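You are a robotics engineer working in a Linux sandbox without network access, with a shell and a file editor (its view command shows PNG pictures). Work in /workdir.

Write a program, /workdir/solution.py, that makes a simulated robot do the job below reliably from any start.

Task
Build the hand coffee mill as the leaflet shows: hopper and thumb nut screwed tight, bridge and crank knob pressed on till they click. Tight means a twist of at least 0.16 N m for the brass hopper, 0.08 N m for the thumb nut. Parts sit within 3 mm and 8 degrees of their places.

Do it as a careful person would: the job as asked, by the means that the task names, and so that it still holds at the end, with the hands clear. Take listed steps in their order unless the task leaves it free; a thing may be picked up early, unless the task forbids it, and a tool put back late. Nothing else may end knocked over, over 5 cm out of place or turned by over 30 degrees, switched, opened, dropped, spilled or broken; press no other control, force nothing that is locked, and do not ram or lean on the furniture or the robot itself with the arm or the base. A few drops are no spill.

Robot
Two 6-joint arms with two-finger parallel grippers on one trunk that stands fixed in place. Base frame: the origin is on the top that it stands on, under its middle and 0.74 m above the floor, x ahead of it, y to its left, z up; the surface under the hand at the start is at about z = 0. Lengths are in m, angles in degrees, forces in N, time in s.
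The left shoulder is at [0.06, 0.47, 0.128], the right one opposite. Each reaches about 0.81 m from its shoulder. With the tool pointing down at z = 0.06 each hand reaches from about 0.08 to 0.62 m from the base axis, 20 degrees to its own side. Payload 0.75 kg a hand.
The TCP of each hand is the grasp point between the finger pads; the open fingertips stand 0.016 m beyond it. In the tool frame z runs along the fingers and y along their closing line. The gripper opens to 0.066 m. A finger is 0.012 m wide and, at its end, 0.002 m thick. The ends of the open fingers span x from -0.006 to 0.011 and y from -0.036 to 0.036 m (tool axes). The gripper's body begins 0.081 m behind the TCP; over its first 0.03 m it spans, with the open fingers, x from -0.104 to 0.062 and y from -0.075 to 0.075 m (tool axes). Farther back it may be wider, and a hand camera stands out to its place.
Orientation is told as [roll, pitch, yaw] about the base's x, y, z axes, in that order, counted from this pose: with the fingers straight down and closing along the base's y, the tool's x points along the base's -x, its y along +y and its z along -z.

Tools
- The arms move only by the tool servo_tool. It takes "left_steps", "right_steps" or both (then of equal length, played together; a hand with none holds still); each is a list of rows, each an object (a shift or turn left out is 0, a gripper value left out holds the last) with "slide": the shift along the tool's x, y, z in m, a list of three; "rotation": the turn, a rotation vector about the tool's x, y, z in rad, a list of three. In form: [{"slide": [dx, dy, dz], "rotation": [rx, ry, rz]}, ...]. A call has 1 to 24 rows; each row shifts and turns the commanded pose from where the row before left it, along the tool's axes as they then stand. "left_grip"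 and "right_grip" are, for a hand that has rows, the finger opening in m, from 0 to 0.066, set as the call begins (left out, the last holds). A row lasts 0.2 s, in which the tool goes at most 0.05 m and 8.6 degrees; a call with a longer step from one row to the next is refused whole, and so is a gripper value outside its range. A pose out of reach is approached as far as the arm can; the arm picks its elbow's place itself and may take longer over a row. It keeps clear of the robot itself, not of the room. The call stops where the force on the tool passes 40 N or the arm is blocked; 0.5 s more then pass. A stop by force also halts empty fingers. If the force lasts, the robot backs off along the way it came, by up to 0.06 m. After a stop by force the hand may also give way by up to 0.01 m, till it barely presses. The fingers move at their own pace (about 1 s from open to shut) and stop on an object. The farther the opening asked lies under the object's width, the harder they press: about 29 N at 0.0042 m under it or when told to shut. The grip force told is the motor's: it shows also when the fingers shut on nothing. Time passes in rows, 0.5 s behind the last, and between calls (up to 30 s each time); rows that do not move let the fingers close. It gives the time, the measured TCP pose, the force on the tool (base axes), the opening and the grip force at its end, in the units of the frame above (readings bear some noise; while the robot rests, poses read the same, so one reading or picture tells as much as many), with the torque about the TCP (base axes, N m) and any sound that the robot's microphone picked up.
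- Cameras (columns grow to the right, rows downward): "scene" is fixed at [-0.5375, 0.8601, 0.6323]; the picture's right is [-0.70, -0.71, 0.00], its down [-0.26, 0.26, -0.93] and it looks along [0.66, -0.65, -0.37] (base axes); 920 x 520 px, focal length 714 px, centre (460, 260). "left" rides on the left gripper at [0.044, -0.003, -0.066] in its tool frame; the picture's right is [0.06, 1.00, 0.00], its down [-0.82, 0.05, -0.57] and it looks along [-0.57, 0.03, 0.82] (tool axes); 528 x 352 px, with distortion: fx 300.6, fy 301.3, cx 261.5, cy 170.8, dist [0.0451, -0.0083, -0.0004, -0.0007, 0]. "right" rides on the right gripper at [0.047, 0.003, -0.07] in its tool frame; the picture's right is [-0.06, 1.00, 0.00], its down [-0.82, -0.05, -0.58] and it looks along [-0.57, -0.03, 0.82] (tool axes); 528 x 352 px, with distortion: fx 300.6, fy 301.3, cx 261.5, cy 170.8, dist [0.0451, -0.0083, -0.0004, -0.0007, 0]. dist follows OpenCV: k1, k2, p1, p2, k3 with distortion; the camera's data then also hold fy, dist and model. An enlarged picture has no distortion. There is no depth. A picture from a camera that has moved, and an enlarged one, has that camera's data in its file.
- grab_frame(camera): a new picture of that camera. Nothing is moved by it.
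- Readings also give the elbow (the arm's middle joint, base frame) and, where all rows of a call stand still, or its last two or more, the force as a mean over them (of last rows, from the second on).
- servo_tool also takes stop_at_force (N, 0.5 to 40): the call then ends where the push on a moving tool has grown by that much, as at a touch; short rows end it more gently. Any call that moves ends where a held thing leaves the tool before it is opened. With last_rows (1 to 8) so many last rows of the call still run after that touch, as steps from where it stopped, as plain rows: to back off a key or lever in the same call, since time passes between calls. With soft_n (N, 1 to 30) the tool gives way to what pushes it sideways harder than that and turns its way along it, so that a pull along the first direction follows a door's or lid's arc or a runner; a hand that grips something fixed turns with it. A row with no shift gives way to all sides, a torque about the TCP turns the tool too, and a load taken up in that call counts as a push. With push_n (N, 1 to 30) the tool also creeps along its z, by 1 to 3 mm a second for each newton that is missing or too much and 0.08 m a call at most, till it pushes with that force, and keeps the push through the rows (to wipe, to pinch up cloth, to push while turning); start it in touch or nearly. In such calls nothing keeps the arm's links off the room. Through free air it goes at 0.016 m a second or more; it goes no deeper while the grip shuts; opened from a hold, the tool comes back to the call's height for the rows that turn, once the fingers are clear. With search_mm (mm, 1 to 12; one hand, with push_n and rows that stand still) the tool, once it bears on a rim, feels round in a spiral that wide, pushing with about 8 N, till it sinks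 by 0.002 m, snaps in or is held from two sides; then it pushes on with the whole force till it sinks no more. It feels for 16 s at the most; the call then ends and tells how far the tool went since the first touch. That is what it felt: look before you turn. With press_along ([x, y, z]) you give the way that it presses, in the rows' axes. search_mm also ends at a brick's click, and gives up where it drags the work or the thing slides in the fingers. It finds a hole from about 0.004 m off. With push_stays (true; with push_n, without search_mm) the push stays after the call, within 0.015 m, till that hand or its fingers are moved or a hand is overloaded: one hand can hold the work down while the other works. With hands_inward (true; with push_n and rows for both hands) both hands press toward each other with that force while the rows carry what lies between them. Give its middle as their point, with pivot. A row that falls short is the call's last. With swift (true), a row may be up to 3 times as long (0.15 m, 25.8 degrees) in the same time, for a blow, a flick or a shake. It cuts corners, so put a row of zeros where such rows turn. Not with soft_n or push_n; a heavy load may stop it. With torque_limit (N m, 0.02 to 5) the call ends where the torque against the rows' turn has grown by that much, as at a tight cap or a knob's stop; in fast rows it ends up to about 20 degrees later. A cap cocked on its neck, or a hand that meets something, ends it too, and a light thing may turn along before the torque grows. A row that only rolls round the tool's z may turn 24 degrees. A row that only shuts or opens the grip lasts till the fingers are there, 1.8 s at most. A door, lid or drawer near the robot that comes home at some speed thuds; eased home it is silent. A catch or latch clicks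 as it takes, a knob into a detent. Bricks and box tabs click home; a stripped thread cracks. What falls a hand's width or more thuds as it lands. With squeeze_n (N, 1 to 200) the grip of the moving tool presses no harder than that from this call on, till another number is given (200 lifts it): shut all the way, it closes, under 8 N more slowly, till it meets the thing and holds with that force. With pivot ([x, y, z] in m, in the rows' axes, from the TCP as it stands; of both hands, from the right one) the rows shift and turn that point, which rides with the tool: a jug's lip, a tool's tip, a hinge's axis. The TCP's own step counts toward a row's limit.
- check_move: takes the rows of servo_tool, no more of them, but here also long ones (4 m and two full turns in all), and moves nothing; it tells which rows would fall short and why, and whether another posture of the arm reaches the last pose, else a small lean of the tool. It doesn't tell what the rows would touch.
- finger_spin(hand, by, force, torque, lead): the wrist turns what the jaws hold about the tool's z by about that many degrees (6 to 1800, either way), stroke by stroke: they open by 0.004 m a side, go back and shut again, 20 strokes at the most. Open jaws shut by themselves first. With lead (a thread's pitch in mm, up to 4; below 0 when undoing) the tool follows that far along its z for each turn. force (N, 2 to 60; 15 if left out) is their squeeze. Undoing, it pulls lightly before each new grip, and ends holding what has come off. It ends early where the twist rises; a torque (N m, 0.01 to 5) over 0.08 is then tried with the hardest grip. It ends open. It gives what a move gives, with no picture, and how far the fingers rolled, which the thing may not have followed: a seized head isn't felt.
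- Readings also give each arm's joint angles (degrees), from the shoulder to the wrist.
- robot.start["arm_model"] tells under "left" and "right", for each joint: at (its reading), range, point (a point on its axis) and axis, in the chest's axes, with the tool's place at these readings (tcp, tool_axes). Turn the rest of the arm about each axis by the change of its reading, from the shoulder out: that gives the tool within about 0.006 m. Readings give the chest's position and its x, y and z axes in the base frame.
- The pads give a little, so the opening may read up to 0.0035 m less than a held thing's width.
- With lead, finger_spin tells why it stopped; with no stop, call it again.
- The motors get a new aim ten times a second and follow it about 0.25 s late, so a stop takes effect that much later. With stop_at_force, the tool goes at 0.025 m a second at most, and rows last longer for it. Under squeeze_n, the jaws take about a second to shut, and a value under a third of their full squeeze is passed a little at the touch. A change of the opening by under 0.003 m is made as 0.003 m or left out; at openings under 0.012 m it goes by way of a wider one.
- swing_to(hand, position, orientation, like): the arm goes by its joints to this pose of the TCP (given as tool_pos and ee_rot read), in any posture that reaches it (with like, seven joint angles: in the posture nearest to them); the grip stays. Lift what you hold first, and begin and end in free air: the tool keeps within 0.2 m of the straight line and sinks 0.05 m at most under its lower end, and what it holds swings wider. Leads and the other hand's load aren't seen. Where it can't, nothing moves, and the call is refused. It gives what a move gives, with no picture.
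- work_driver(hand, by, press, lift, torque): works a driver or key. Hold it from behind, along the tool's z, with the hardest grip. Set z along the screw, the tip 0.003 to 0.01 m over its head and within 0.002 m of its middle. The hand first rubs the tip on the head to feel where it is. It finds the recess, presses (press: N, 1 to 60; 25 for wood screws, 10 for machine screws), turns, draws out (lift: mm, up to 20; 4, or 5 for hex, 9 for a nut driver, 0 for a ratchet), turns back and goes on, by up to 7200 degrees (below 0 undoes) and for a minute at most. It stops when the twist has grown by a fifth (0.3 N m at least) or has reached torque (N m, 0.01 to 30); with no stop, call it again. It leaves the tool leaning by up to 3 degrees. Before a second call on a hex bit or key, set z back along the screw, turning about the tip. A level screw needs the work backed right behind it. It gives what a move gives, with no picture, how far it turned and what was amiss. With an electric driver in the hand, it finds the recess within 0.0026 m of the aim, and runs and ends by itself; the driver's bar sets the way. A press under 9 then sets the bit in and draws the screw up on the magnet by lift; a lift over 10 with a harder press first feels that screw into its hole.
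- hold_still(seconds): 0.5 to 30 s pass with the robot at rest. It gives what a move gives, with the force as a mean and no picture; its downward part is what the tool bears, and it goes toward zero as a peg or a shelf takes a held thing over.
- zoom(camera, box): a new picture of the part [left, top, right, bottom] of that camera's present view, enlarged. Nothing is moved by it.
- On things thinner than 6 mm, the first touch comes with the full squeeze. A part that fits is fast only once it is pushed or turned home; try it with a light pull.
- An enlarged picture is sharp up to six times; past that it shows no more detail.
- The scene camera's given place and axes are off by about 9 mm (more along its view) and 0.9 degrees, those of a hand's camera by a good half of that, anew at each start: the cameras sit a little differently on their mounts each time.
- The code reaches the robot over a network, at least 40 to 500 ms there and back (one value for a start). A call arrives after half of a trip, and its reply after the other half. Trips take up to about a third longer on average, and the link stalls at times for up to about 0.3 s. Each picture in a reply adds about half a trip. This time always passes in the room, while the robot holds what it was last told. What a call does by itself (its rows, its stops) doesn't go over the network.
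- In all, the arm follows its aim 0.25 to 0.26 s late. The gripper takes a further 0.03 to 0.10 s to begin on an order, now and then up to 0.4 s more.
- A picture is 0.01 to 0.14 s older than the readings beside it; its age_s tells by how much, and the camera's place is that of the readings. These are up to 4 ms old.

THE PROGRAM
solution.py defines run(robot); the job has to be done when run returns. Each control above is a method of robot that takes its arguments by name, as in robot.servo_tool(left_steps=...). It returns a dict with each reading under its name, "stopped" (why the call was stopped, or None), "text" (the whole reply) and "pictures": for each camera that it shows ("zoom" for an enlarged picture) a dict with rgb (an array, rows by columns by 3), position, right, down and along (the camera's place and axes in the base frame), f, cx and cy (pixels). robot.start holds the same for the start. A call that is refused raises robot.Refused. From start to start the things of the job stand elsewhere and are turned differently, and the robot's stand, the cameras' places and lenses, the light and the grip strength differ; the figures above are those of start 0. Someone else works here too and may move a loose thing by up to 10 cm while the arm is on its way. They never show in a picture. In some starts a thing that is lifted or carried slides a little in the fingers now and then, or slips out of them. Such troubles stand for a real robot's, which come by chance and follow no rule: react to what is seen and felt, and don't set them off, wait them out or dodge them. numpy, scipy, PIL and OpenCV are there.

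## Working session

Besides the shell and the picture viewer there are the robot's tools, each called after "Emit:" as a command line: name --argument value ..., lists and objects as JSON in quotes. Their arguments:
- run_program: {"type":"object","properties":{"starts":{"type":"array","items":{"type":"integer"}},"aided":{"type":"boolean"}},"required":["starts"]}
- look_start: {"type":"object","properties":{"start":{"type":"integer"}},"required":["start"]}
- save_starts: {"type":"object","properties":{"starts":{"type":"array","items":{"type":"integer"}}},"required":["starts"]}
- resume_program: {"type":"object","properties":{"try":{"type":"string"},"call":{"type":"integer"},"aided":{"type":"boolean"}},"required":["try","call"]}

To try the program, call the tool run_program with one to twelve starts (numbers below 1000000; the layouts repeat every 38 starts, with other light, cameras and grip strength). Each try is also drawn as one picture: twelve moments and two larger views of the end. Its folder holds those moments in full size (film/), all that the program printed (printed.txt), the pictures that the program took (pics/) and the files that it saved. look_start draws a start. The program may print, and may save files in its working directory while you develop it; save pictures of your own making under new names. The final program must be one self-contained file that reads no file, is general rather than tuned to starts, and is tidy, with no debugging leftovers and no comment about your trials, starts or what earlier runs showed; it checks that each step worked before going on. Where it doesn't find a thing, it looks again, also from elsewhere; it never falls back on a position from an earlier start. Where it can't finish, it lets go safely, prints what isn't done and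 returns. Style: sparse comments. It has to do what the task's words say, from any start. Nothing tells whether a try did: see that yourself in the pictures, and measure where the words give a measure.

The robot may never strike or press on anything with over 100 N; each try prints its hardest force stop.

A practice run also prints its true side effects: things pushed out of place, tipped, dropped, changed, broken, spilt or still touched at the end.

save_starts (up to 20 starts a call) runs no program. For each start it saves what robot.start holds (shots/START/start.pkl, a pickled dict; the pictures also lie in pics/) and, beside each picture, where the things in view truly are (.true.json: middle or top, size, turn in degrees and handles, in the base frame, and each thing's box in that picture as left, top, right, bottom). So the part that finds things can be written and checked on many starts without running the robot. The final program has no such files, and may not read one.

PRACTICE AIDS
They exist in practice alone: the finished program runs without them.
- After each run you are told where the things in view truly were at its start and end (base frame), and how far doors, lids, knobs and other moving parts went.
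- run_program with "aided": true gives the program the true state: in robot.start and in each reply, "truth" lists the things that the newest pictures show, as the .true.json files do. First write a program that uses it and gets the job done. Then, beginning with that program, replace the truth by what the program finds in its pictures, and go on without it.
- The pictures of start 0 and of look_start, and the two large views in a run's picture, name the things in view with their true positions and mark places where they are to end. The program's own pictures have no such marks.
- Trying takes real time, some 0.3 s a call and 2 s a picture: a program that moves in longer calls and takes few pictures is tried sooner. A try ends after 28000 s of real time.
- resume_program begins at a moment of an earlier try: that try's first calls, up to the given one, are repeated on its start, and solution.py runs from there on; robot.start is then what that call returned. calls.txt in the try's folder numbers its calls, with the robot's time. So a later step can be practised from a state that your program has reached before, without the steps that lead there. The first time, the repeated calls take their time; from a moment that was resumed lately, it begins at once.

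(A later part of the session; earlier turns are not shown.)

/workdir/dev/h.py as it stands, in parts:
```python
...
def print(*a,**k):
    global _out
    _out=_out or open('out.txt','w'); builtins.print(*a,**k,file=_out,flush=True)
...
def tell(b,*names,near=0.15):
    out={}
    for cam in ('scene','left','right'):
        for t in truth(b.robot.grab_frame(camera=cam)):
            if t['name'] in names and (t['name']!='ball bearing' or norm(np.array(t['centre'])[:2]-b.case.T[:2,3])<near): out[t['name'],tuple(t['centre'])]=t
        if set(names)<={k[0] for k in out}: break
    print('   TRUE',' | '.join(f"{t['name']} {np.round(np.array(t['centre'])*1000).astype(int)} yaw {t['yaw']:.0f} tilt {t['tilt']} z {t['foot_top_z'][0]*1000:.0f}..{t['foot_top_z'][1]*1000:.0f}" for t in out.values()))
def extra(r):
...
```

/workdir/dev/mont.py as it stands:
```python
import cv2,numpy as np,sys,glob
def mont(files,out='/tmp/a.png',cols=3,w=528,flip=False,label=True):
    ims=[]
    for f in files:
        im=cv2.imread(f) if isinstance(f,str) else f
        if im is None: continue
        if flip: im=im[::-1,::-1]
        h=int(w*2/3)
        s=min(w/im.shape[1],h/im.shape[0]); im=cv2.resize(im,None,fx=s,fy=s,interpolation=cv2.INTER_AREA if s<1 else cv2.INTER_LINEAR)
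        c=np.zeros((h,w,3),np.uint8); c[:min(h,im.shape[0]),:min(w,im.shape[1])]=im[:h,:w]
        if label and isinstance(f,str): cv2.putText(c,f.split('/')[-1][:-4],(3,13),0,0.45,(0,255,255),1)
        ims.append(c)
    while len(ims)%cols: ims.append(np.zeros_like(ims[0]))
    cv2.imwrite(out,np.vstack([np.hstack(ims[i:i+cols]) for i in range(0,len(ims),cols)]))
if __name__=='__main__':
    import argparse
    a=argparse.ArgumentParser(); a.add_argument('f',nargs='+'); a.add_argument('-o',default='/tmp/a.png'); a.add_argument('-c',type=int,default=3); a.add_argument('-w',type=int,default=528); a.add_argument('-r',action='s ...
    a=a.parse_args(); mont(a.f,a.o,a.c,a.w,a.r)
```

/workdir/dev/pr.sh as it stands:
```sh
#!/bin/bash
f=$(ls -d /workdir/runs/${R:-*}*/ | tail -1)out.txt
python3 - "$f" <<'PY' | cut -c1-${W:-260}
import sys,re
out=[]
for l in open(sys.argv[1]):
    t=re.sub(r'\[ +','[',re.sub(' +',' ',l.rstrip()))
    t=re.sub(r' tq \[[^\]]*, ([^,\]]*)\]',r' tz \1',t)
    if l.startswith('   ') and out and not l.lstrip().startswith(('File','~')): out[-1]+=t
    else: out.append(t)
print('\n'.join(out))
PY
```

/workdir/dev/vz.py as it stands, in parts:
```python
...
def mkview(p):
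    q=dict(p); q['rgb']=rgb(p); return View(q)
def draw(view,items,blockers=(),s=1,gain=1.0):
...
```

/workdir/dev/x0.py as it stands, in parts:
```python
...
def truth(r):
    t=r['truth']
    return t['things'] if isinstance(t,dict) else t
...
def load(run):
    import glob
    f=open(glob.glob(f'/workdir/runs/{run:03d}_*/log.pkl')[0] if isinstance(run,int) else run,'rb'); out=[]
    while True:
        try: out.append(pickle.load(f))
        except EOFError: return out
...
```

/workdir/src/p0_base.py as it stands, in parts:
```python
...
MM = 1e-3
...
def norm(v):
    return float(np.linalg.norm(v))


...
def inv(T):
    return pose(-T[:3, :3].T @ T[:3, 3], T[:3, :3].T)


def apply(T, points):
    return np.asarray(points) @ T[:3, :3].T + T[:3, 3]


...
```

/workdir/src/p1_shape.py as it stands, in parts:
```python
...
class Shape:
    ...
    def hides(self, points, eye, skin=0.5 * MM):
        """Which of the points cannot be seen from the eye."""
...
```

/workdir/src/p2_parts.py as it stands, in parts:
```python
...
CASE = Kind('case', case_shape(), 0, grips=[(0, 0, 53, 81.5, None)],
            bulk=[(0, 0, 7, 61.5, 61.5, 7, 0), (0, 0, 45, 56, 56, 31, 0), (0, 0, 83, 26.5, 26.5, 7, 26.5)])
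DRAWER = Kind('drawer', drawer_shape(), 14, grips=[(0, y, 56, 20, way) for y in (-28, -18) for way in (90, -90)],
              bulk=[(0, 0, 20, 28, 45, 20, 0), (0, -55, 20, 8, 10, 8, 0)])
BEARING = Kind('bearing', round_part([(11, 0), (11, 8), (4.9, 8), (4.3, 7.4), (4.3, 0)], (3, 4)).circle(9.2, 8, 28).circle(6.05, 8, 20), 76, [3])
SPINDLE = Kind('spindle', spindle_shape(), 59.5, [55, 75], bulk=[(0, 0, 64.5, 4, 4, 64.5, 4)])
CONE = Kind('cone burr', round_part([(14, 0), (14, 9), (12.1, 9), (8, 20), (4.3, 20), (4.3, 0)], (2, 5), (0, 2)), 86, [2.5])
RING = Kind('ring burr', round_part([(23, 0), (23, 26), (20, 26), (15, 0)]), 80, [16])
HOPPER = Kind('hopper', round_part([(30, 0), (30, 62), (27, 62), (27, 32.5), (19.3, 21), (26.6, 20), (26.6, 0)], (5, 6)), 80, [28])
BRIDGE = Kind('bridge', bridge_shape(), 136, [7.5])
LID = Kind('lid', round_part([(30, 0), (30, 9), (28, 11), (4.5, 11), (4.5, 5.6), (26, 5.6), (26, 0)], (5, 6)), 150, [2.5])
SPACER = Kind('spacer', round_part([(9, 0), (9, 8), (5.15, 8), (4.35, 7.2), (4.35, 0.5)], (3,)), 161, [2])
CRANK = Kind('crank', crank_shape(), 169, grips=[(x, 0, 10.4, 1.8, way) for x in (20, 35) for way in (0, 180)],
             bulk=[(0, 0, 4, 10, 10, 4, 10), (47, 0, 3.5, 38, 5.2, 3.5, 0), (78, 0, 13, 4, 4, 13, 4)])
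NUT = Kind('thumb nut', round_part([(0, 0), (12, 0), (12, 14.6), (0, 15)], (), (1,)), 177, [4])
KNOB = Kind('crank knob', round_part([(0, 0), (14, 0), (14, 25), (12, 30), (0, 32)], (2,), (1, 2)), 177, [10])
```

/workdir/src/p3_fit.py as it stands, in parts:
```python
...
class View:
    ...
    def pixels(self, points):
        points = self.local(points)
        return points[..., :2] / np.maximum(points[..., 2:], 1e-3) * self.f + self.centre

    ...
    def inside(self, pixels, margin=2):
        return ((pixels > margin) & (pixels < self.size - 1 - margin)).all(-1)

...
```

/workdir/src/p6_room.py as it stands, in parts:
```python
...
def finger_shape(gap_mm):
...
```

Emit:
run_program --starts '[0,5,9,20,27,33,34,24]' --aided true

```text
start 0: the program ran to its end; ended at 134 s after 83 calls; force stops 0; side effects: none; picture: runs/038_start0/film.png
truly, at the start (base frame, m): mill case middle [0.451, -0.039, 0.045], turned 0.0 degrees; grounds drawer middle [0.138, 0.158, 0.02], turned 17.0 degrees; ball bearing middle [0.28, 0.37, 0.013], turned 20.0 degrees; spindle middle [0.445, 0.345, 0.074], turned -90.0 degrees; cone burr middle [0.337, 0.302, 0.019], turned -173.0 degrees; ring burr middle [0.513, 0.279, 0.019], turned 57.0 degrees; hopper lid middle [0.302, -0.317, 0.015], turned 101.0 degrees; spacer middle [0.116, -0.31, 0.004], turned -56.0 degrees; crank middle [0.362, -0.243, 0.024], turned 169.0 degrees; brass hopper middle [0.462, 0.177, 0.04], turned -147.0 degrees; bearing bridge middle [0.146, -0.218, 0.007], turned -60.0 degrees; thumb nut middle [0.456, -0.146, 0.012], turned 2.0 degrees; crank knob middle [0.458, -0.212, 0.025], turned -98.0 degrees; burr board middle [0.36, 0.26, 0.017], turned -90.0 degrees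; crank board middle [0.36, -0.29, 0.008], turned -90.0 degrees; mill leaflet middle [0.63, -0.275, 0.133], turned -90.0 degrees
truly, at the end (base frame, m): mill case middle [0.451, -0.039, 0.045], turned 0.0 degrees; grounds drawer middle [0.138, 0.158, 0.02], turned 17.0 degrees; ball bearing middle [0.28, 0.37, 0.013], turned 20.0 degrees; spindle middle [0.445, 0.345, 0.074], turned -90.0 degrees; cone burr middle [0.337, 0.302, 0.019], turned -173.0 degrees; ring burr middle [0.513, 0.279, 0.019], turned 57.0 degrees; hopper lid middle [0.302, -0.317, 0.015], turned 101.0 degrees; spacer middle [0.116, -0.31, 0.004], turned -56.0 degrees; crank middle [0.362, -0.243, 0.024], turned 169.0 degrees; brass hopper middle [0.462, 0.177, 0.04], turned -147.0 degrees; bearing bridge middle [0.146, -0.218, 0.007], turned -60.0 degrees; thumb nut middle [0.456, -0.146, 0.012], turned 2.0 degrees; crank knob middle [0.458, -0.212, 0.025], turned -98.0 degrees; crank board middle [0.36, -0.29, 0.008], turned -90.0 degrees; burr board middle [0.36, 0.26, 0.017], turned -90.0 degrees; mill leaflet middle [0.63, -0.275, 0.133], turned -90.0 degrees

start 5: the program ran to its end; ended at 126 s after 86 calls; force stops 0; side effects: none; picture: runs/038_start5/film.png
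truly, at the start (base frame, m): mill case middle [0.315, 0.017, 0.045], turned -172.0 degrees; grounds drawer middle [0.234, 0.354, 0.029], turned -12.0 degrees; ball bearing middle [0.191, 0.25, 0.004], turned 157.0 degrees; ball bearing middle [0.268, 0.125, 0.01], turned 17.0 degrees; spindle middle [0.445, 0.345, 0.074], turned -90.0 degrees; cone burr middle [0.332, 0.343, 0.019], turned -173.0 degrees; ring burr middle [0.481, 0.268, 0.022], turned -146.0 degrees; hopper lid middle [0.229, -0.394, 0.014], turned 110.0 degrees; spacer middle [0.264, -0.206, 0.013], turned -164.0 degrees; crank middle [0.388, -0.408, 0.022], turned 70.0 degrees; brass hopper middle [0.512, 0.377, 0.036], turned -8.0 degrees; bearing bridge middle [0.154, -0.23, 0.007], turned 69.0 degrees; thumb nut middle [0.414, -0.288, 0.017], turned -129.0 degrees; crank knob middle [0.466, -0.449, 0.014], turned -6.0 degrees; burr board middle [0.36, 0.26, 0.017], turned -90.0 degrees; crank board middle [0.373, -0.287, 0.008], turned -91.0 degrees
truly, at the end (base frame, m): mill case middle [0.315, 0.017, 0.045], turned -172.0 degrees; grounds drawer middle [0.234, 0.354, 0.029], turned -12.0 degrees; ball bearing middle [0.191, 0.25, 0.004], turned 157.0 degrees; ball bearing middle [0.268, 0.125, 0.01], turned 17.0 degrees; spindle middle [0.445, 0.345, 0.074], turned -90.0 degrees; cone burr middle [0.332, 0.343, 0.019], turned -173.0 degrees; ring burr middle [0.481, 0.268, 0.022], turned -146.0 degrees; hopper lid middle [0.229, -0.394, 0.014], turned 110.0 degrees; spacer middle [0.264, -0.206, 0.013], turned -164.0 degrees; crank middle [0.388, -0.408, 0.022], turned 70.0 degrees; brass hopper middle [0.512, 0.377, 0.036], turned -8.0 degrees; bearing bridge middle [0.154, -0.23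, 0.007], turned 69.0 degrees; thumb nut middle [0.414, -0.288, 0.017], turned -129.0 degrees; crank knob middle [0.466, -0.449, 0.014], turned -6.0 degrees; crank board middle [0.373, -0.287, 0.008], turned -91.0 degrees; burr board middle [0.36, 0.26, 0.017], turned -90.0 degrees

start 9: the program ran to its end; ended at 141 s after 85 calls; force stops 0; side effects: none; picture: runs/038_start9/film.png
truly, at the start (base frame, m): mill case middle [0.331, -0.003, 0.045], turned -42.0 degrees; grounds drawer middle [0.231, 0.337, 0.029], turned 10.0 degrees; ball bearing middle [0.298, 0.245, 0.013], turned 38.0 degrees; ball bearing middle [0.153, 0.28, 0.004], turned -60.0 degrees; spindle middle [0.445, 0.345, 0.074], turned -90.0 degrees; cone burr middle [0.431, 0.14, 0.019], turned -87.0 degrees; ring burr middle [0.39, 0.368, 0.022], turned 33.0 degrees; hopper lid middle [0.227, -0.301, 0.015], turned 18.0 degrees; spacer middle [0.21, -0.374, 0.004], turned 92.0 degrees; crank middle [0.33, -0.368, 0.022], turned 118.0 degrees; brass hopper middle [0.489, 0.262, 0.04], turned 172.0 degrees; bearing bridge middle [0.249, -0.163, 0.016], turned -55.0 degrees; thumb nut middle [0.404, -0.212, 0.017], turned 28.0 degrees; crank knob middle [0.412, -0.136, 0.014], turned -172.0 degrees; burr board middle [0.36, 0.26, 0.017], turned -90.0 degrees; crank board middle [0.36, -0.29, 0.008], turned -90.0 degrees
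truly, at the end (base frame, m): mill case middle [0.331, -0.003, 0.045], turned -42.0 degrees; grounds drawer middle [0.231, 0.337, 0.029], turned 10.0 degrees; ball bearing middle [0.298, 0.245, 0.013], turned 38.0 degrees; ball bearing middle [0.153, 0.28, 0.004], turned -60.0 degrees; spindle middle [0.445, 0.345, 0.074], turned -90.0 degrees; cone burr middle [0.431, 0.14, 0.019], turned -87.0 degrees; ring burr middle [0.39, 0.368, 0.022], turned 33.0 degrees; hopper lid middle [0.227, -0.301, 0.015], turned 18.0 degrees; spacer middle [0.21, -0.374, 0.004], turned 92.0 degrees; crank middle [0.33, -0.368, 0.022], turned 118.0 degrees; brass hopper middle [0.489, 0.262, 0.04], turned 172.0 degrees; bearing bridge middle [0.249, -0.163, 0.016], turned -55.0 degrees; thumb nut middle [0.404, -0.212, 0.017], turned 28.0 degrees; crank knob middle [0.412, -0.136, 0.014], turned -172.0 degrees; crank board middle [0.36, -0.29, 0.008], turned -90.0 degrees; burr board middle [0.36, 0.26, 0.017], turned -90.0 degrees

start 20: the program ran to its end; ended at 121 s after 83 calls; force stops 0; side effects: none; picture: runs/038_start20/film.png
truly, at the start (base frame, m): mill case middle [0.401, -0.013, 0.045], turned -140.0 degrees; grounds drawer middle [0.218, 0.147, 0.027], turned -41.0 degrees; ball bearing middle [0.133, 0.276, 0.004], turned -166.0 degrees; ball bearing middle [0.208, 0.4, 0.004], turned 99.0 degrees; spindle middle [0.467, 0.35, 0.074], turned -93.0 degrees; cone burr middle [0.432, 0.31, 0.019], turned 87.0 degrees; ring burr middle [0.506, 0.286, 0.022], turned -136.0 degrees; hopper lid middle [0.136, -0.21, 0.006], turned 13.0 degrees; spacer middle [0.306, -0.239, 0.013], turned -2.0 degrees; crank middle [0.392, -0.158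, 0.008], turned -1.0 degrees; brass hopper middle [0.482, 0.187, 0.04], turned 40.0 degrees; bearing bridge middle [0.179, -0.334, 0.007], turned -164.0 degrees; thumb nut middle [0.448, -0.402, 0.017], turned 158.0 degrees; crank knob middle [0.453, -0.327, 0.025], turned 92.0 degrees; crank board middle [0.365, -0.314, 0.008], turned -90.0 degrees; burr board middle [0.378, 0.269, 0.017], turned -93.0 degrees
truly, at the end (base frame, m): mill case middle [0.401, -0.013, 0.045], turned -140.0 degrees; grounds drawer middle [0.218, 0.147, 0.027], turned -41.0 degrees; ball bearing middle [0.133, 0.276, 0.004], turned -166.0 degrees; ball bearing middle [0.208, 0.4, 0.004], turned 99.0 degrees; spindle middle [0.467, 0.35, 0.074], turned -93.0 degrees; cone burr middle [0.432, 0.31, 0.019], turned 87.0 degrees; ring burr middle [0.506, 0.286, 0.022], turned -136.0 degrees; hopper lid middle [0.136, -0.21, 0.006], turned 13.0 degrees; spacer middle [0.306, -0.239, 0.013], turned -2.0 degrees; crank middle [0.392, -0.158, 0.008], turned -1.0 degrees; brass hopper middle [0.482, 0.187, 0.04], turned 40.0 degrees; bearing bridge middle [0.179, -0.334, 0.007], turned -164.0 degrees; thumb nut middle [0.448, -0.402, 0.017], turned 158.0 degrees; crank knob middle [0.453, -0.327, 0.025], turned 92.0 degrees; crank board middle [0.365, -0.314, 0.008], turned -90.0 degrees; burr board middle [0.378, 0.269, 0.017], turned -93.0 degrees

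start 27: the program ran to its end; ended at 140 s after 86 calls; force stops 0; side effects: none; picture: runs/038_start27/film.png
truly, at the start (base frame, m): mill case middle [0.338, 0.008, 0.045], turned 158.0 degrees; grounds drawer middle [0.261, 0.258, 0.029], turned 37.0 degrees; ball bearing middle [0.179, 0.159, 0.004], turned -118.0 degrees; ball bearing middle [0.284, 0.168, 0.013], turned -105.0 degrees; spindle middle [0.46, 0.377, 0.074], turned -91.0 degrees; cone burr middle [0.325, 0.387, 0.019], turned 163.0 degrees; ring burr middle [0.456, 0.188, 0.022], turned 60.0 degrees; hopper lid middle [0.134, -0.292, 0.006], turned 17.0 degrees; spacer middle [0.213, -0.434, 0.009], turned -47.0 degrees; crank middle [0.4, -0.388, 0.022], turned 85.0 degrees; brass hopper middle [0.422, 0.313, 0.04], turned -6.0 degrees; bearing bridge middle [0.245, -0.156, 0.014], turned 89.0 degrees; thumb nut middle [0.326, -0.36, 0.017], turned -128.0 degrees; crank knob middle [0.324, -0.229, 0.025], turned 128.0 degrees; crank board middle [0.361, -0.3, 0.008], turned -92.0 degrees; burr board middle [0.374, 0.292, 0.017], turned -91.0 degrees
truly, at the end (base frame, m): mill case middle [0.338, 0.008, 0.045], turned 158.0 degrees; grounds drawer middle [0.261, 0.258, 0.029], turned 37.0 degrees; ball bearing middle [0.284, 0.168, 0.013], turned -105.0 degrees; spindle middle [0.46, 0.377, 0.074], turned -91.0 degrees; cone burr middle [0.325, 0.387, 0.019], turned 163.0 degrees; ring burr middle [0.456, 0.188, 0.022], turned 60.0 degrees; hopper lid middle [0.134, -0.292, 0.006], turned 17.0 degrees; spacer middle [0.213, -0.434, 0.009], turned -47.0 degrees; crank middle [0.4, -0.388, 0.022], turned 85.0 degrees; brass hopper middle [0.422, 0.313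, 0.04], turned -6.0 degrees; bearing bridge middle [0.245, -0.156, 0.014], turned 89.0 degrees; thumb nut middle [0.326, -0.36, 0.017], turned -128.0 degrees; crank knob middle [0.324, -0.229, 0.025], turned 128.0 degrees; crank board middle [0.361, -0.3, 0.008], turned -92.0 degrees; burr board middle [0.374, 0.292, 0.017], turned -91.0 degrees; mill leaflet middle [0.625, -0.28, 0.133], turned -90.0 degrees

start 33: the program ran to its end; ended at 131 s after 84 calls; force stops 0; side effects: none; picture: runs/038_start33/film.png
truly, at the start (base frame, m): mill case middle [0.299, -0.036, 0.045], turned -95.0 degrees; grounds drawer middle [0.264, 0.381, 0.026], turned -105.0 degrees; ball bearing middle [0.26, 0.133, 0.01], turned 179.0 degrees; ball bearing middle [0.148, 0.249, 0.004], turned 5.0 degrees; spindle middle [0.505, 0.325, 0.074], turned -98.0 degrees; cone burr middle [0.459, 0.308, 0.019], turned -150.0 degrees; ring burr middle [0.477, 0.123, 0.022], turned -158.0 degrees; hopper lid middle [0.275, -0.321, 0.015], turned -28.0 degrees; spacer middle [0.212, -0.382, 0.008], turned -64.0 degrees; crank middle [0.428, -0.425, 0.022], turned -96.0 degrees; brass hopper middle [0.435, 0.232, 0.04], turned 86.0 degrees; bearing bridge middle [0.226, -0.2, 0.014], turned 162.0 degrees; thumb nut middle [0.329, -0.412, 0.017], turned -120.0 degrees; crank knob middle [0.492, -0.276, 0.025], turned -114.0 degrees; crank board middle [0.366, -0.297, 0.008], turned -94.0 degrees; burr board middle [0.409, 0.253, 0.017], turned -98.0 degrees
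truly, at the end (base frame, m): mill case middle [0.299, -0.036, 0.045], turned -95.0 degrees; ball bearing middle [0.26, 0.133, 0.01], turned 179.0 degrees; ball bearing middle [0.148, 0.249, 0.004], turned 5.0 degrees; spindle middle [0.505, 0.325, 0.074], turned -98.0 degrees; ring burr middle [0.477, 0.123, 0.022], turned -158.0 degrees; hopper lid middle [0.275, -0.321, 0.015], turned -28.0 degrees; spacer middle [0.212, -0.382, 0.008], turned -64.0 degrees; crank middle [0.428, -0.425, 0.022], turned -96.0 degrees; brass hopper middle [0.435, 0.232, 0.04], turned 86.0 degrees; bearing bridge middle [0.226, -0.2, 0.014], turned 162.0 degrees; thumb nut middle [0.329, -0.412, 0.017], turned -120.0 degrees; crank knob middle [0.492, -0.276, 0.025], turned -114.0 degrees; crank board middle [0.366, -0.297, 0.008], turned -94.0 degrees; burr board middle [0.409, 0.253, 0.017], turned -98.0 degrees; mill leaflet middle [0.63, -0.275, 0.133], turned -90.0 degrees

start 34: the program ran to its end; ended at 116 s after 85 calls; force stops 0; side effects: none; picture: runs/038_start34/film.png
truly, at the start (base frame, m): mill case middle [0.292, -0.04, 0.045], turned 58.0 degrees; grounds drawer middle [0.095, 0.116, 0.02], turned 25.0 degrees; ball bearing middle [0.012, 0.154, 0.004], turned -151.0 degrees; ball bearing middle [0.252, 0.13, 0.013], turned 39.0 degrees; spindle middle [0.405, 0.319, 0.074], turned -90.0 degrees; cone burr middle [0.37, 0.184, 0.019], turned -100.0 degrees; ring burr middle [0.357, 0.12, 0.022], turned 3.0 degrees; hopper lid middle [0.214, -0.203, 0.015], turned 1.0 degrees; spacer middle [0.211, -0.279, 0.013], turned 23.0 degrees; crank middle [0.314, -0.378, 0.022], turned -97.0 degrees; brass hopper middle [0.435,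 0.175, 0.04], turned 174.0 degrees; bearing bridge middle [0.112, -0.272, 0.007], turned -53.0 degrees; thumb nut middle [0.398, -0.437, 0.012], turned 13.0 degrees; crank knob middle [0.375, -0.168, 0.025], turned 102.0 degrees; crank board middle [0.305, -0.297, 0.008], turned -85.0 degrees; mill leaflet middle [0.573, -0.309, 0.133], turned -89.0 degrees
truly, at the end (base frame, m): mill case middle [0.292, -0.04, 0.045], turned 58.0 degrees; grounds drawer middle [0.095, 0.116, 0.02], turned 25.0 degrees; ball bearing middle [0.012, 0.154, 0.004], turned -151.0 degrees; ball bearing middle [0.252, 0.13, 0.013], turned 39.0 degrees; spindle middle [0.405, 0.319, 0.074], turned -90.0 degrees; cone burr middle [0.37, 0.184, 0.019], turned -100.0 degrees; ring burr middle [0.357, 0.12, 0.022], turned 3.0 degrees; hopper lid middle [0.214, -0.203, 0.015], turned 1.0 degrees; spacer middle [0.211, -0.279, 0.013], turned 23.0 degrees; crank middle [0.314, -0.378, 0.022], turned -97.0 degrees; brass hopper middle [0.435, 0.175, 0.04], turned 174.0 degrees; bearing bridge middle [0.112, -0.272, 0.007], turned -53.0 degrees; thumb nut middle [0.398, -0.437, 0.012], turned 13.0 degrees; crank knob middle [0.375, -0.168, 0.025], turned 102.0 degrees; crank board middle [0.305, -0.297, 0.008], turned -85.0 degrees; mill leaflet middle [0.573, -0.309, 0.133], turned -89.0 degrees

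start 24: the program ran to its end; ended at 138 s after 83 calls; force stops 0; side effects: none; picture: runs/038_start24/film.png
truly, at the start (base frame, m): mill case middle [0.423, 0.015, 0.045], turned -49.0 degrees; grounds drawer middle [0.29, 0.302, 0.029], turned -94.0 degrees; ball bearing middle [0.28, 0.151, 0.013], turned -64.0 degrees; ball bearing middle [0.147, 0.121, 0.004], turned 65.0 degrees; spindle middle [0.445, 0.345, 0.074], turned -90.0 degrees; cone burr middle [0.531, 0.263, 0.01], turned 38.0 degrees; ring burr middle [0.364, 0.397, 0.02], turned -42.0 degrees; hopper lid middle [0.092, -0.319, 0.006], turned 112.0 degrees; spacer middle [0.174, -0.332, 0.004], turned -14.0 degrees; crank middle [0.313, -0.163, 0.022], turned -8.0 degrees; brass hopper middle [0.413, 0.266, 0.04], turned 2.0 degrees; bearing bridge middle [0.146, -0.157, 0.007], turned -30.0 degrees; thumb nut middle [0.508, -0.308, 0.013], turned 55.0 degrees; crank knob middle [0.391, -0.319, 0.025], turned 24.0 degrees; burr board middle [0.36, 0.26, 0.017], turned -90.0 degrees; crank board middle [0.36, -0.29, 0.008], turned -90.0 degrees
truly, at the end (base frame, m): mill case middle [0.423, 0.015, 0.045], turned -49.0 degrees; grounds drawer middle [0.29, 0.302, 0.029], turned -94.0 degrees; ball bearing middle [0.28, 0.151, 0.013], turned -64.0 degrees; ball bearing middle [0.147, 0.121, 0.004], turned 65.0 degrees; cone burr middle [0.531, 0.263, 0.01], turned 38.0 degrees; ring burr middle [0.364, 0.397, 0.02], turned -42.0 degrees; hopper lid middle [0.092, -0.319, 0.006], turned 112.0 degrees; spacer middle [0.174, -0.332, 0.004], turned -14.0 degrees; crank middle [0.313, -0.163, 0.022], turned -8.0 degrees; brass hopper middle [0.413, 0.266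, 0.04], turned 2.0 degrees; bearing bridge middle [0.146, -0.157, 0.007], turned -30.0 degrees; thumb nut middle [0.508, -0.308, 0.013], turned 55.0 degrees; crank knob middle [0.391, -0.319, 0.025], turned 24.0 degrees; crank board middle [0.36, -0.29, 0.008], turned -90.0 degrees; burr board middle [0.36, 0.26, 0.017], turned -90.0 degrees; mill leaflet middle [0.63, -0.275, 0.133], turned -90.0 degrees
```

```bash
cd /workdir; R=038_start33 bash dev/pr.sh | tail -16; du -sh runs/038_start33; df -h /workdir | tail -1
```

```text
[45.03 -8.03 105.07 0.24 109.5 -1.39] 0.058056015978019376
[80.03 -8.03 105.07 0.24 109.5 -1.39] 0.058056015978019404
find case [0.26, 0.26, 0.23, 0.22, 0.21, 0.2] [0.76, 0.76, 0.76, 0.76, 0.56, 0.53] [324.49 -39.44 -0.35] 3.2776678027273762
case right 0.79 [0.13 -0.16 1.27 -0.13 -0.05 -0.2 ]
case right 0.79 [0.22 0.15 1.49 -0.01 -0.34 -0.18]
case right 0.77 [0.98 1.07 1.31 -0.13 -0.38 -0.2 ]
case right 0.77 [0.91 0.75 -0.68 -0.01 -0.37 0.07]
case right 0.79 [-0.38 -0.3 0.34 -0.19 -0.1 0.02]
[-0.87 -0.68 -0.21 3.07 1.9 -4.03] [0.51 4.32 1.14] [-0.37 -0.09 0.01 0.7 0.07 0.57 0.84] [array([0.29, -0.03, -0.09])]
[80.85 11.22 78.36 -3.07 99.16 3.99] 0.013598265189906464
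[45.85 11.22 78.36 -3.07 99.16 3.99] 0.05820550769248298
[10.85 11.22 78.36 -3.07 99.16 3.99] 0.003902667293243803
[10.85 -7.7 105.48 -3.07 109.08 3.99] 0.05805789362276337
[45.85 -7.7 105.48 -3.07 109.08 3.99] 0.05805789362276326
[80.85 -7.7 105.48 -3.07 109.08 3.99] 0.058057893622763146
time 76.0062952041626
22M	runs/038_start33
/dev/vda        252G  2.4G   79G   3% /
```

```bash
cd /workdir; cat dev/vz.py | head -40; cat > dev/sv.py <<'E'
from vz import *
import x0,functools
np.set_printoptions(precision=2,suppress=True,linewidth=200)
KN={'mill case':CASE,'grounds drawer':DRAWER,'ball bearing':BEARING,'spindle':SPINDLE,'cone burr':CONE,'ring burr':RING,'brass hopper':HOPPER,'bearing bridge':BRIDGE,'hopper lid':LID,'spacer':SPACER,'crank':CRANK,'thumb nut':NUT,'crank knob':KNOB}
def survey(path):
    L=x0.load(glob.glob(f'/workdir/runs/{path}/log.pkl')[0]); out=[]; last=None; tr={}
    for n,name,kw,d in L:
        if 'truth' in d:
            for t in x0.truth(d): tr[t['name'],tuple(t['centre'])]=t
        if name=='zoom': last=d['pictures']['zoom']
        if name=='note' and 'view' in kw:
            v=mkview(last); v.tag,v.T,v.camera=kw['view']; v.side=kw['side']; v.tool=kw['tool']; v.blockers=[(finger_shape(round(kw['gap']/MM,1)),v.tool)]; v.n=n; out.append(v)
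    return out,list(tr.values())
E
cd dev; cat > a30.py <<'E'
from sv import *
vs,tr=survey(sys.argv[1]); side=sys.argv[2]
ims=[draw(v,[],s=0.6,gain=1.3) for v in vs if v.tag=='tile' and v.side==side]
mont(ims,cols=6,w=316)
E
python3 a30.py 038_start33 left
```

```text
import sys,glob,os
from x0 import load,rgb,Log,Kin,qof,truth,rot_of,rpy_of
from mont import mont
for _f in sorted(glob.glob('/workdir/src/p*.py')): exec(compile(open(_f).read(),_f,'exec'))
np.set_printoptions(precision=2,suppress=True,linewidth=200)
def mkview(p):
    q=dict(p); q['rgb']=rgb(p); return View(q)
def draw(view,items,blockers=(),s=1,gain=1.0):
    im=view.rgb[:,:,::-1].astype(np.float32)
    im=np.ascontiguousarray((255*(im/255)**(1/gain)).astype(np.uint8))
    im=cv2.resize(im,None,fx=s,fy=s,interpolation=cv2.INTER_CUBIC)
    cols=[(0,255,0),(255,0,255),(0,255,255),(255,255,0),(0,0,255)]
    for k,(sh,T) in enumerate(items):
        _,px,n,_,_=outline(view,sh,T,blockers)
        for p in px: cv2.circle(im,tuple(np.round(((p+0.5)*s-0.5)*8).astype(int)),8 if s>1 else 6,cols[k%5],-1,cv2.LINE_AA,3)
    return im
def fit_dims(build,dims,data,free=None,spreads=(4,3,2,2,1.5,1.2,1.2),prior_mm=1.0,verbose=True,sig={}):
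    """data: list of [view,T,blockers]; joint fit of dims and poses"""
    free=list(dims) if free is None else free; d0=dict(dims); dims=dict(dims)
    for sp in spreads:
        sh=build(dims); shs=[build({**dims,k:dims[k]+0.01}) for k in free]
        S=np.diag([1/sig.get(k,prior_mm)**2 for k in free]); g=S@np.array([d0[k]-dims[k] for k in free]); keep=[]
        for item in data:
            v,T,bl=item
            pts,px,n,w,idx=outline(v,sh,T,bl)
            if len(pts)<10: keep.append(None); continue
            miss,cl=nearest_edges(v,px,n,sp); J=pixel_rates(v,pts,n,T[:3,3]); eye=inv(T)[:3,3]
            D=np.array([((v.pixels(apply(T,s.edges(eye)[0][idx]))-px)*n).sum(1)/0.01 for s in shs]).T
            w=w*cl/(1+(miss/(0.7*sp))**2)**2
            H=(J.T*w)@J+stiffness(0.01,0.1); B=(J.T*w)@D; Hi=np.linalg.inv(H); b=J.T@(w*miss)
            S+=(D.T*w)@D-B.T@Hi@B; g+=D.T@(w*miss)-B.T@Hi@b; keep.append((Hi,B,b))
        dd=np.linalg.solve(S,g)
        for k,x in zip(free,dd): dims[k]+=x
        for item,kk in zip(data,keep):
            if kk: item[1]=nudged(item[1],kk[0]@(kk[2]-kk[1]@dd))
    sd=np.sqrt(np.diag(np.linalg.inv(S)))
    if verbose: print(' '.join(f'{k}={dims[k]:.2f}({s:.2f})' for k,s in zip(free,sd)))
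    return dims
def tpose(t):
    return pose(np.array(t['centre'])-[0,0,t['size'][2]/2],[0,0,t['yaw']*DEG])
```

View /tmp/a.png

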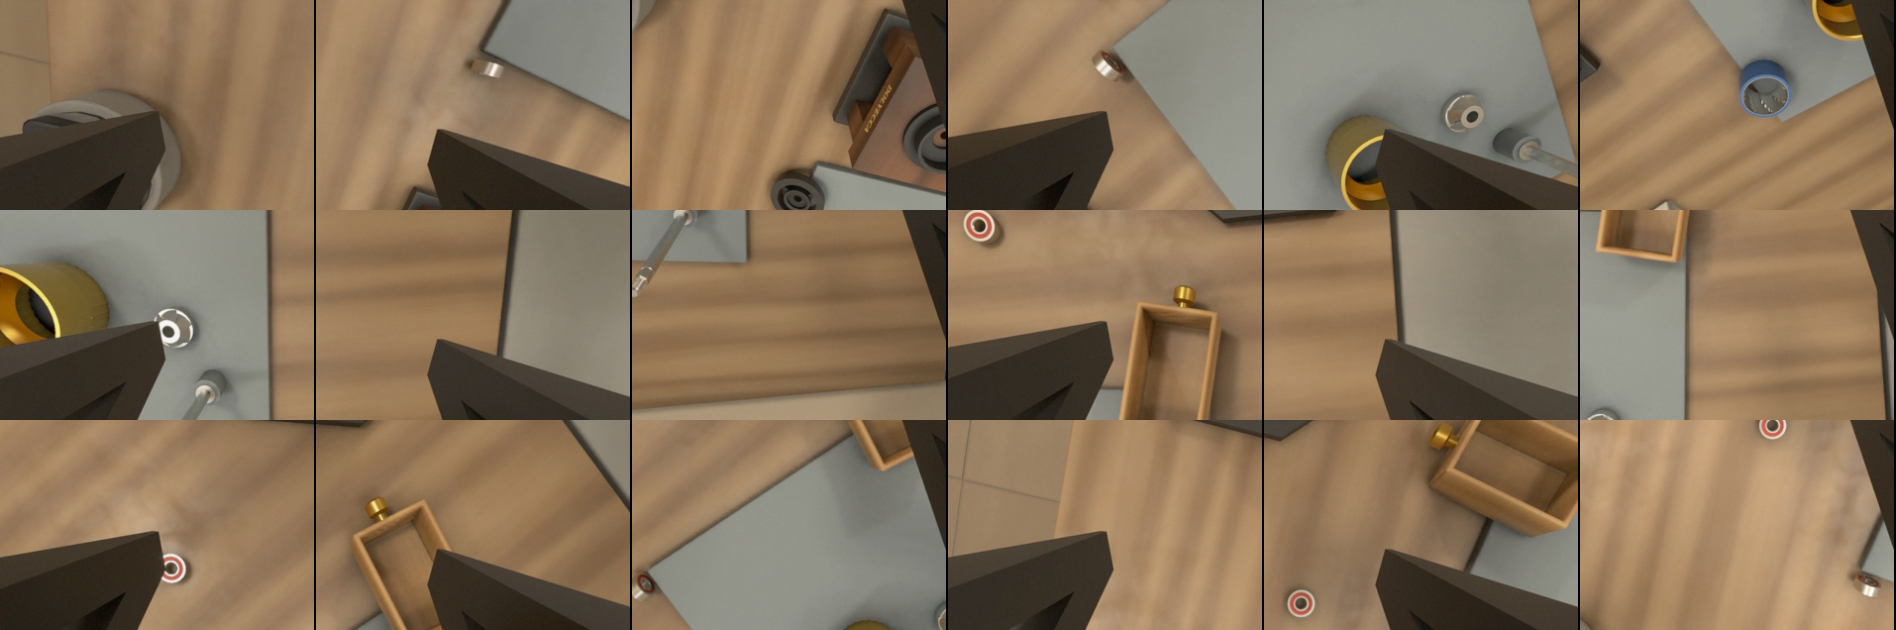

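```bash
cd /workdir/dev; cat > a31.py <<'E'
from sv import *
rows=[]
for p in sorted(glob.glob('/workdir/runs/038_*')):
    vs,tr=survey(os.path.basename(p)); row=[]
    for name in list(KN)+['ball bearing']:
        ts=[t for t in tr if t['name']==name]; t=ts[-1 if len(row)==len(KN) else 0]; c=np.array(t['centre']); best=None
        for v in vs:
            if v.tag!=('sight' if name=='mill case' else 'tile'): continue
            px=v.pixels(c); r=0.62*max(t['size'])*v.f/norm(c-v.eye)+6
            pts=c+np.array([[0,0,0],[1,0,0],[-1,0,0],[0,1,0],[0,-1,0]])*max(t['size'])/2
            hid=v.blockers[0][0].hides(apply(inv(v.tool),pts),apply(inv(v.tool),v.eye)).sum()+(~v.inside(v.pixels(pts))).sum()
            k=hid+norm(c-v.eye)
            if best is None or k<best[0]: best=k,v,px,r
        k,v,px,r=best; s=65/r
        im=cv2.warpAffine(v.rgb[:,:,::-1].copy(),np.array([[s,0,65-s*px[0]],[0,s,65-s*px[1]]]),(130,130),flags=cv2.INTER_CUBIC)
        cv2.putText(im,f"{t['tilt']}",(2,12),0,0.4,(0,255,255),1); row.append(im)
    rows.append(np.hstack(row)); print(p[-8:],end=' ')
cv2.imwrite('/tmp/a.png',np.vstack(rows))
E
python3 a31.py
```

```text
8_start0 _start20 _start24 _start27 _start33 _start34 8_start5 8_start9 
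```

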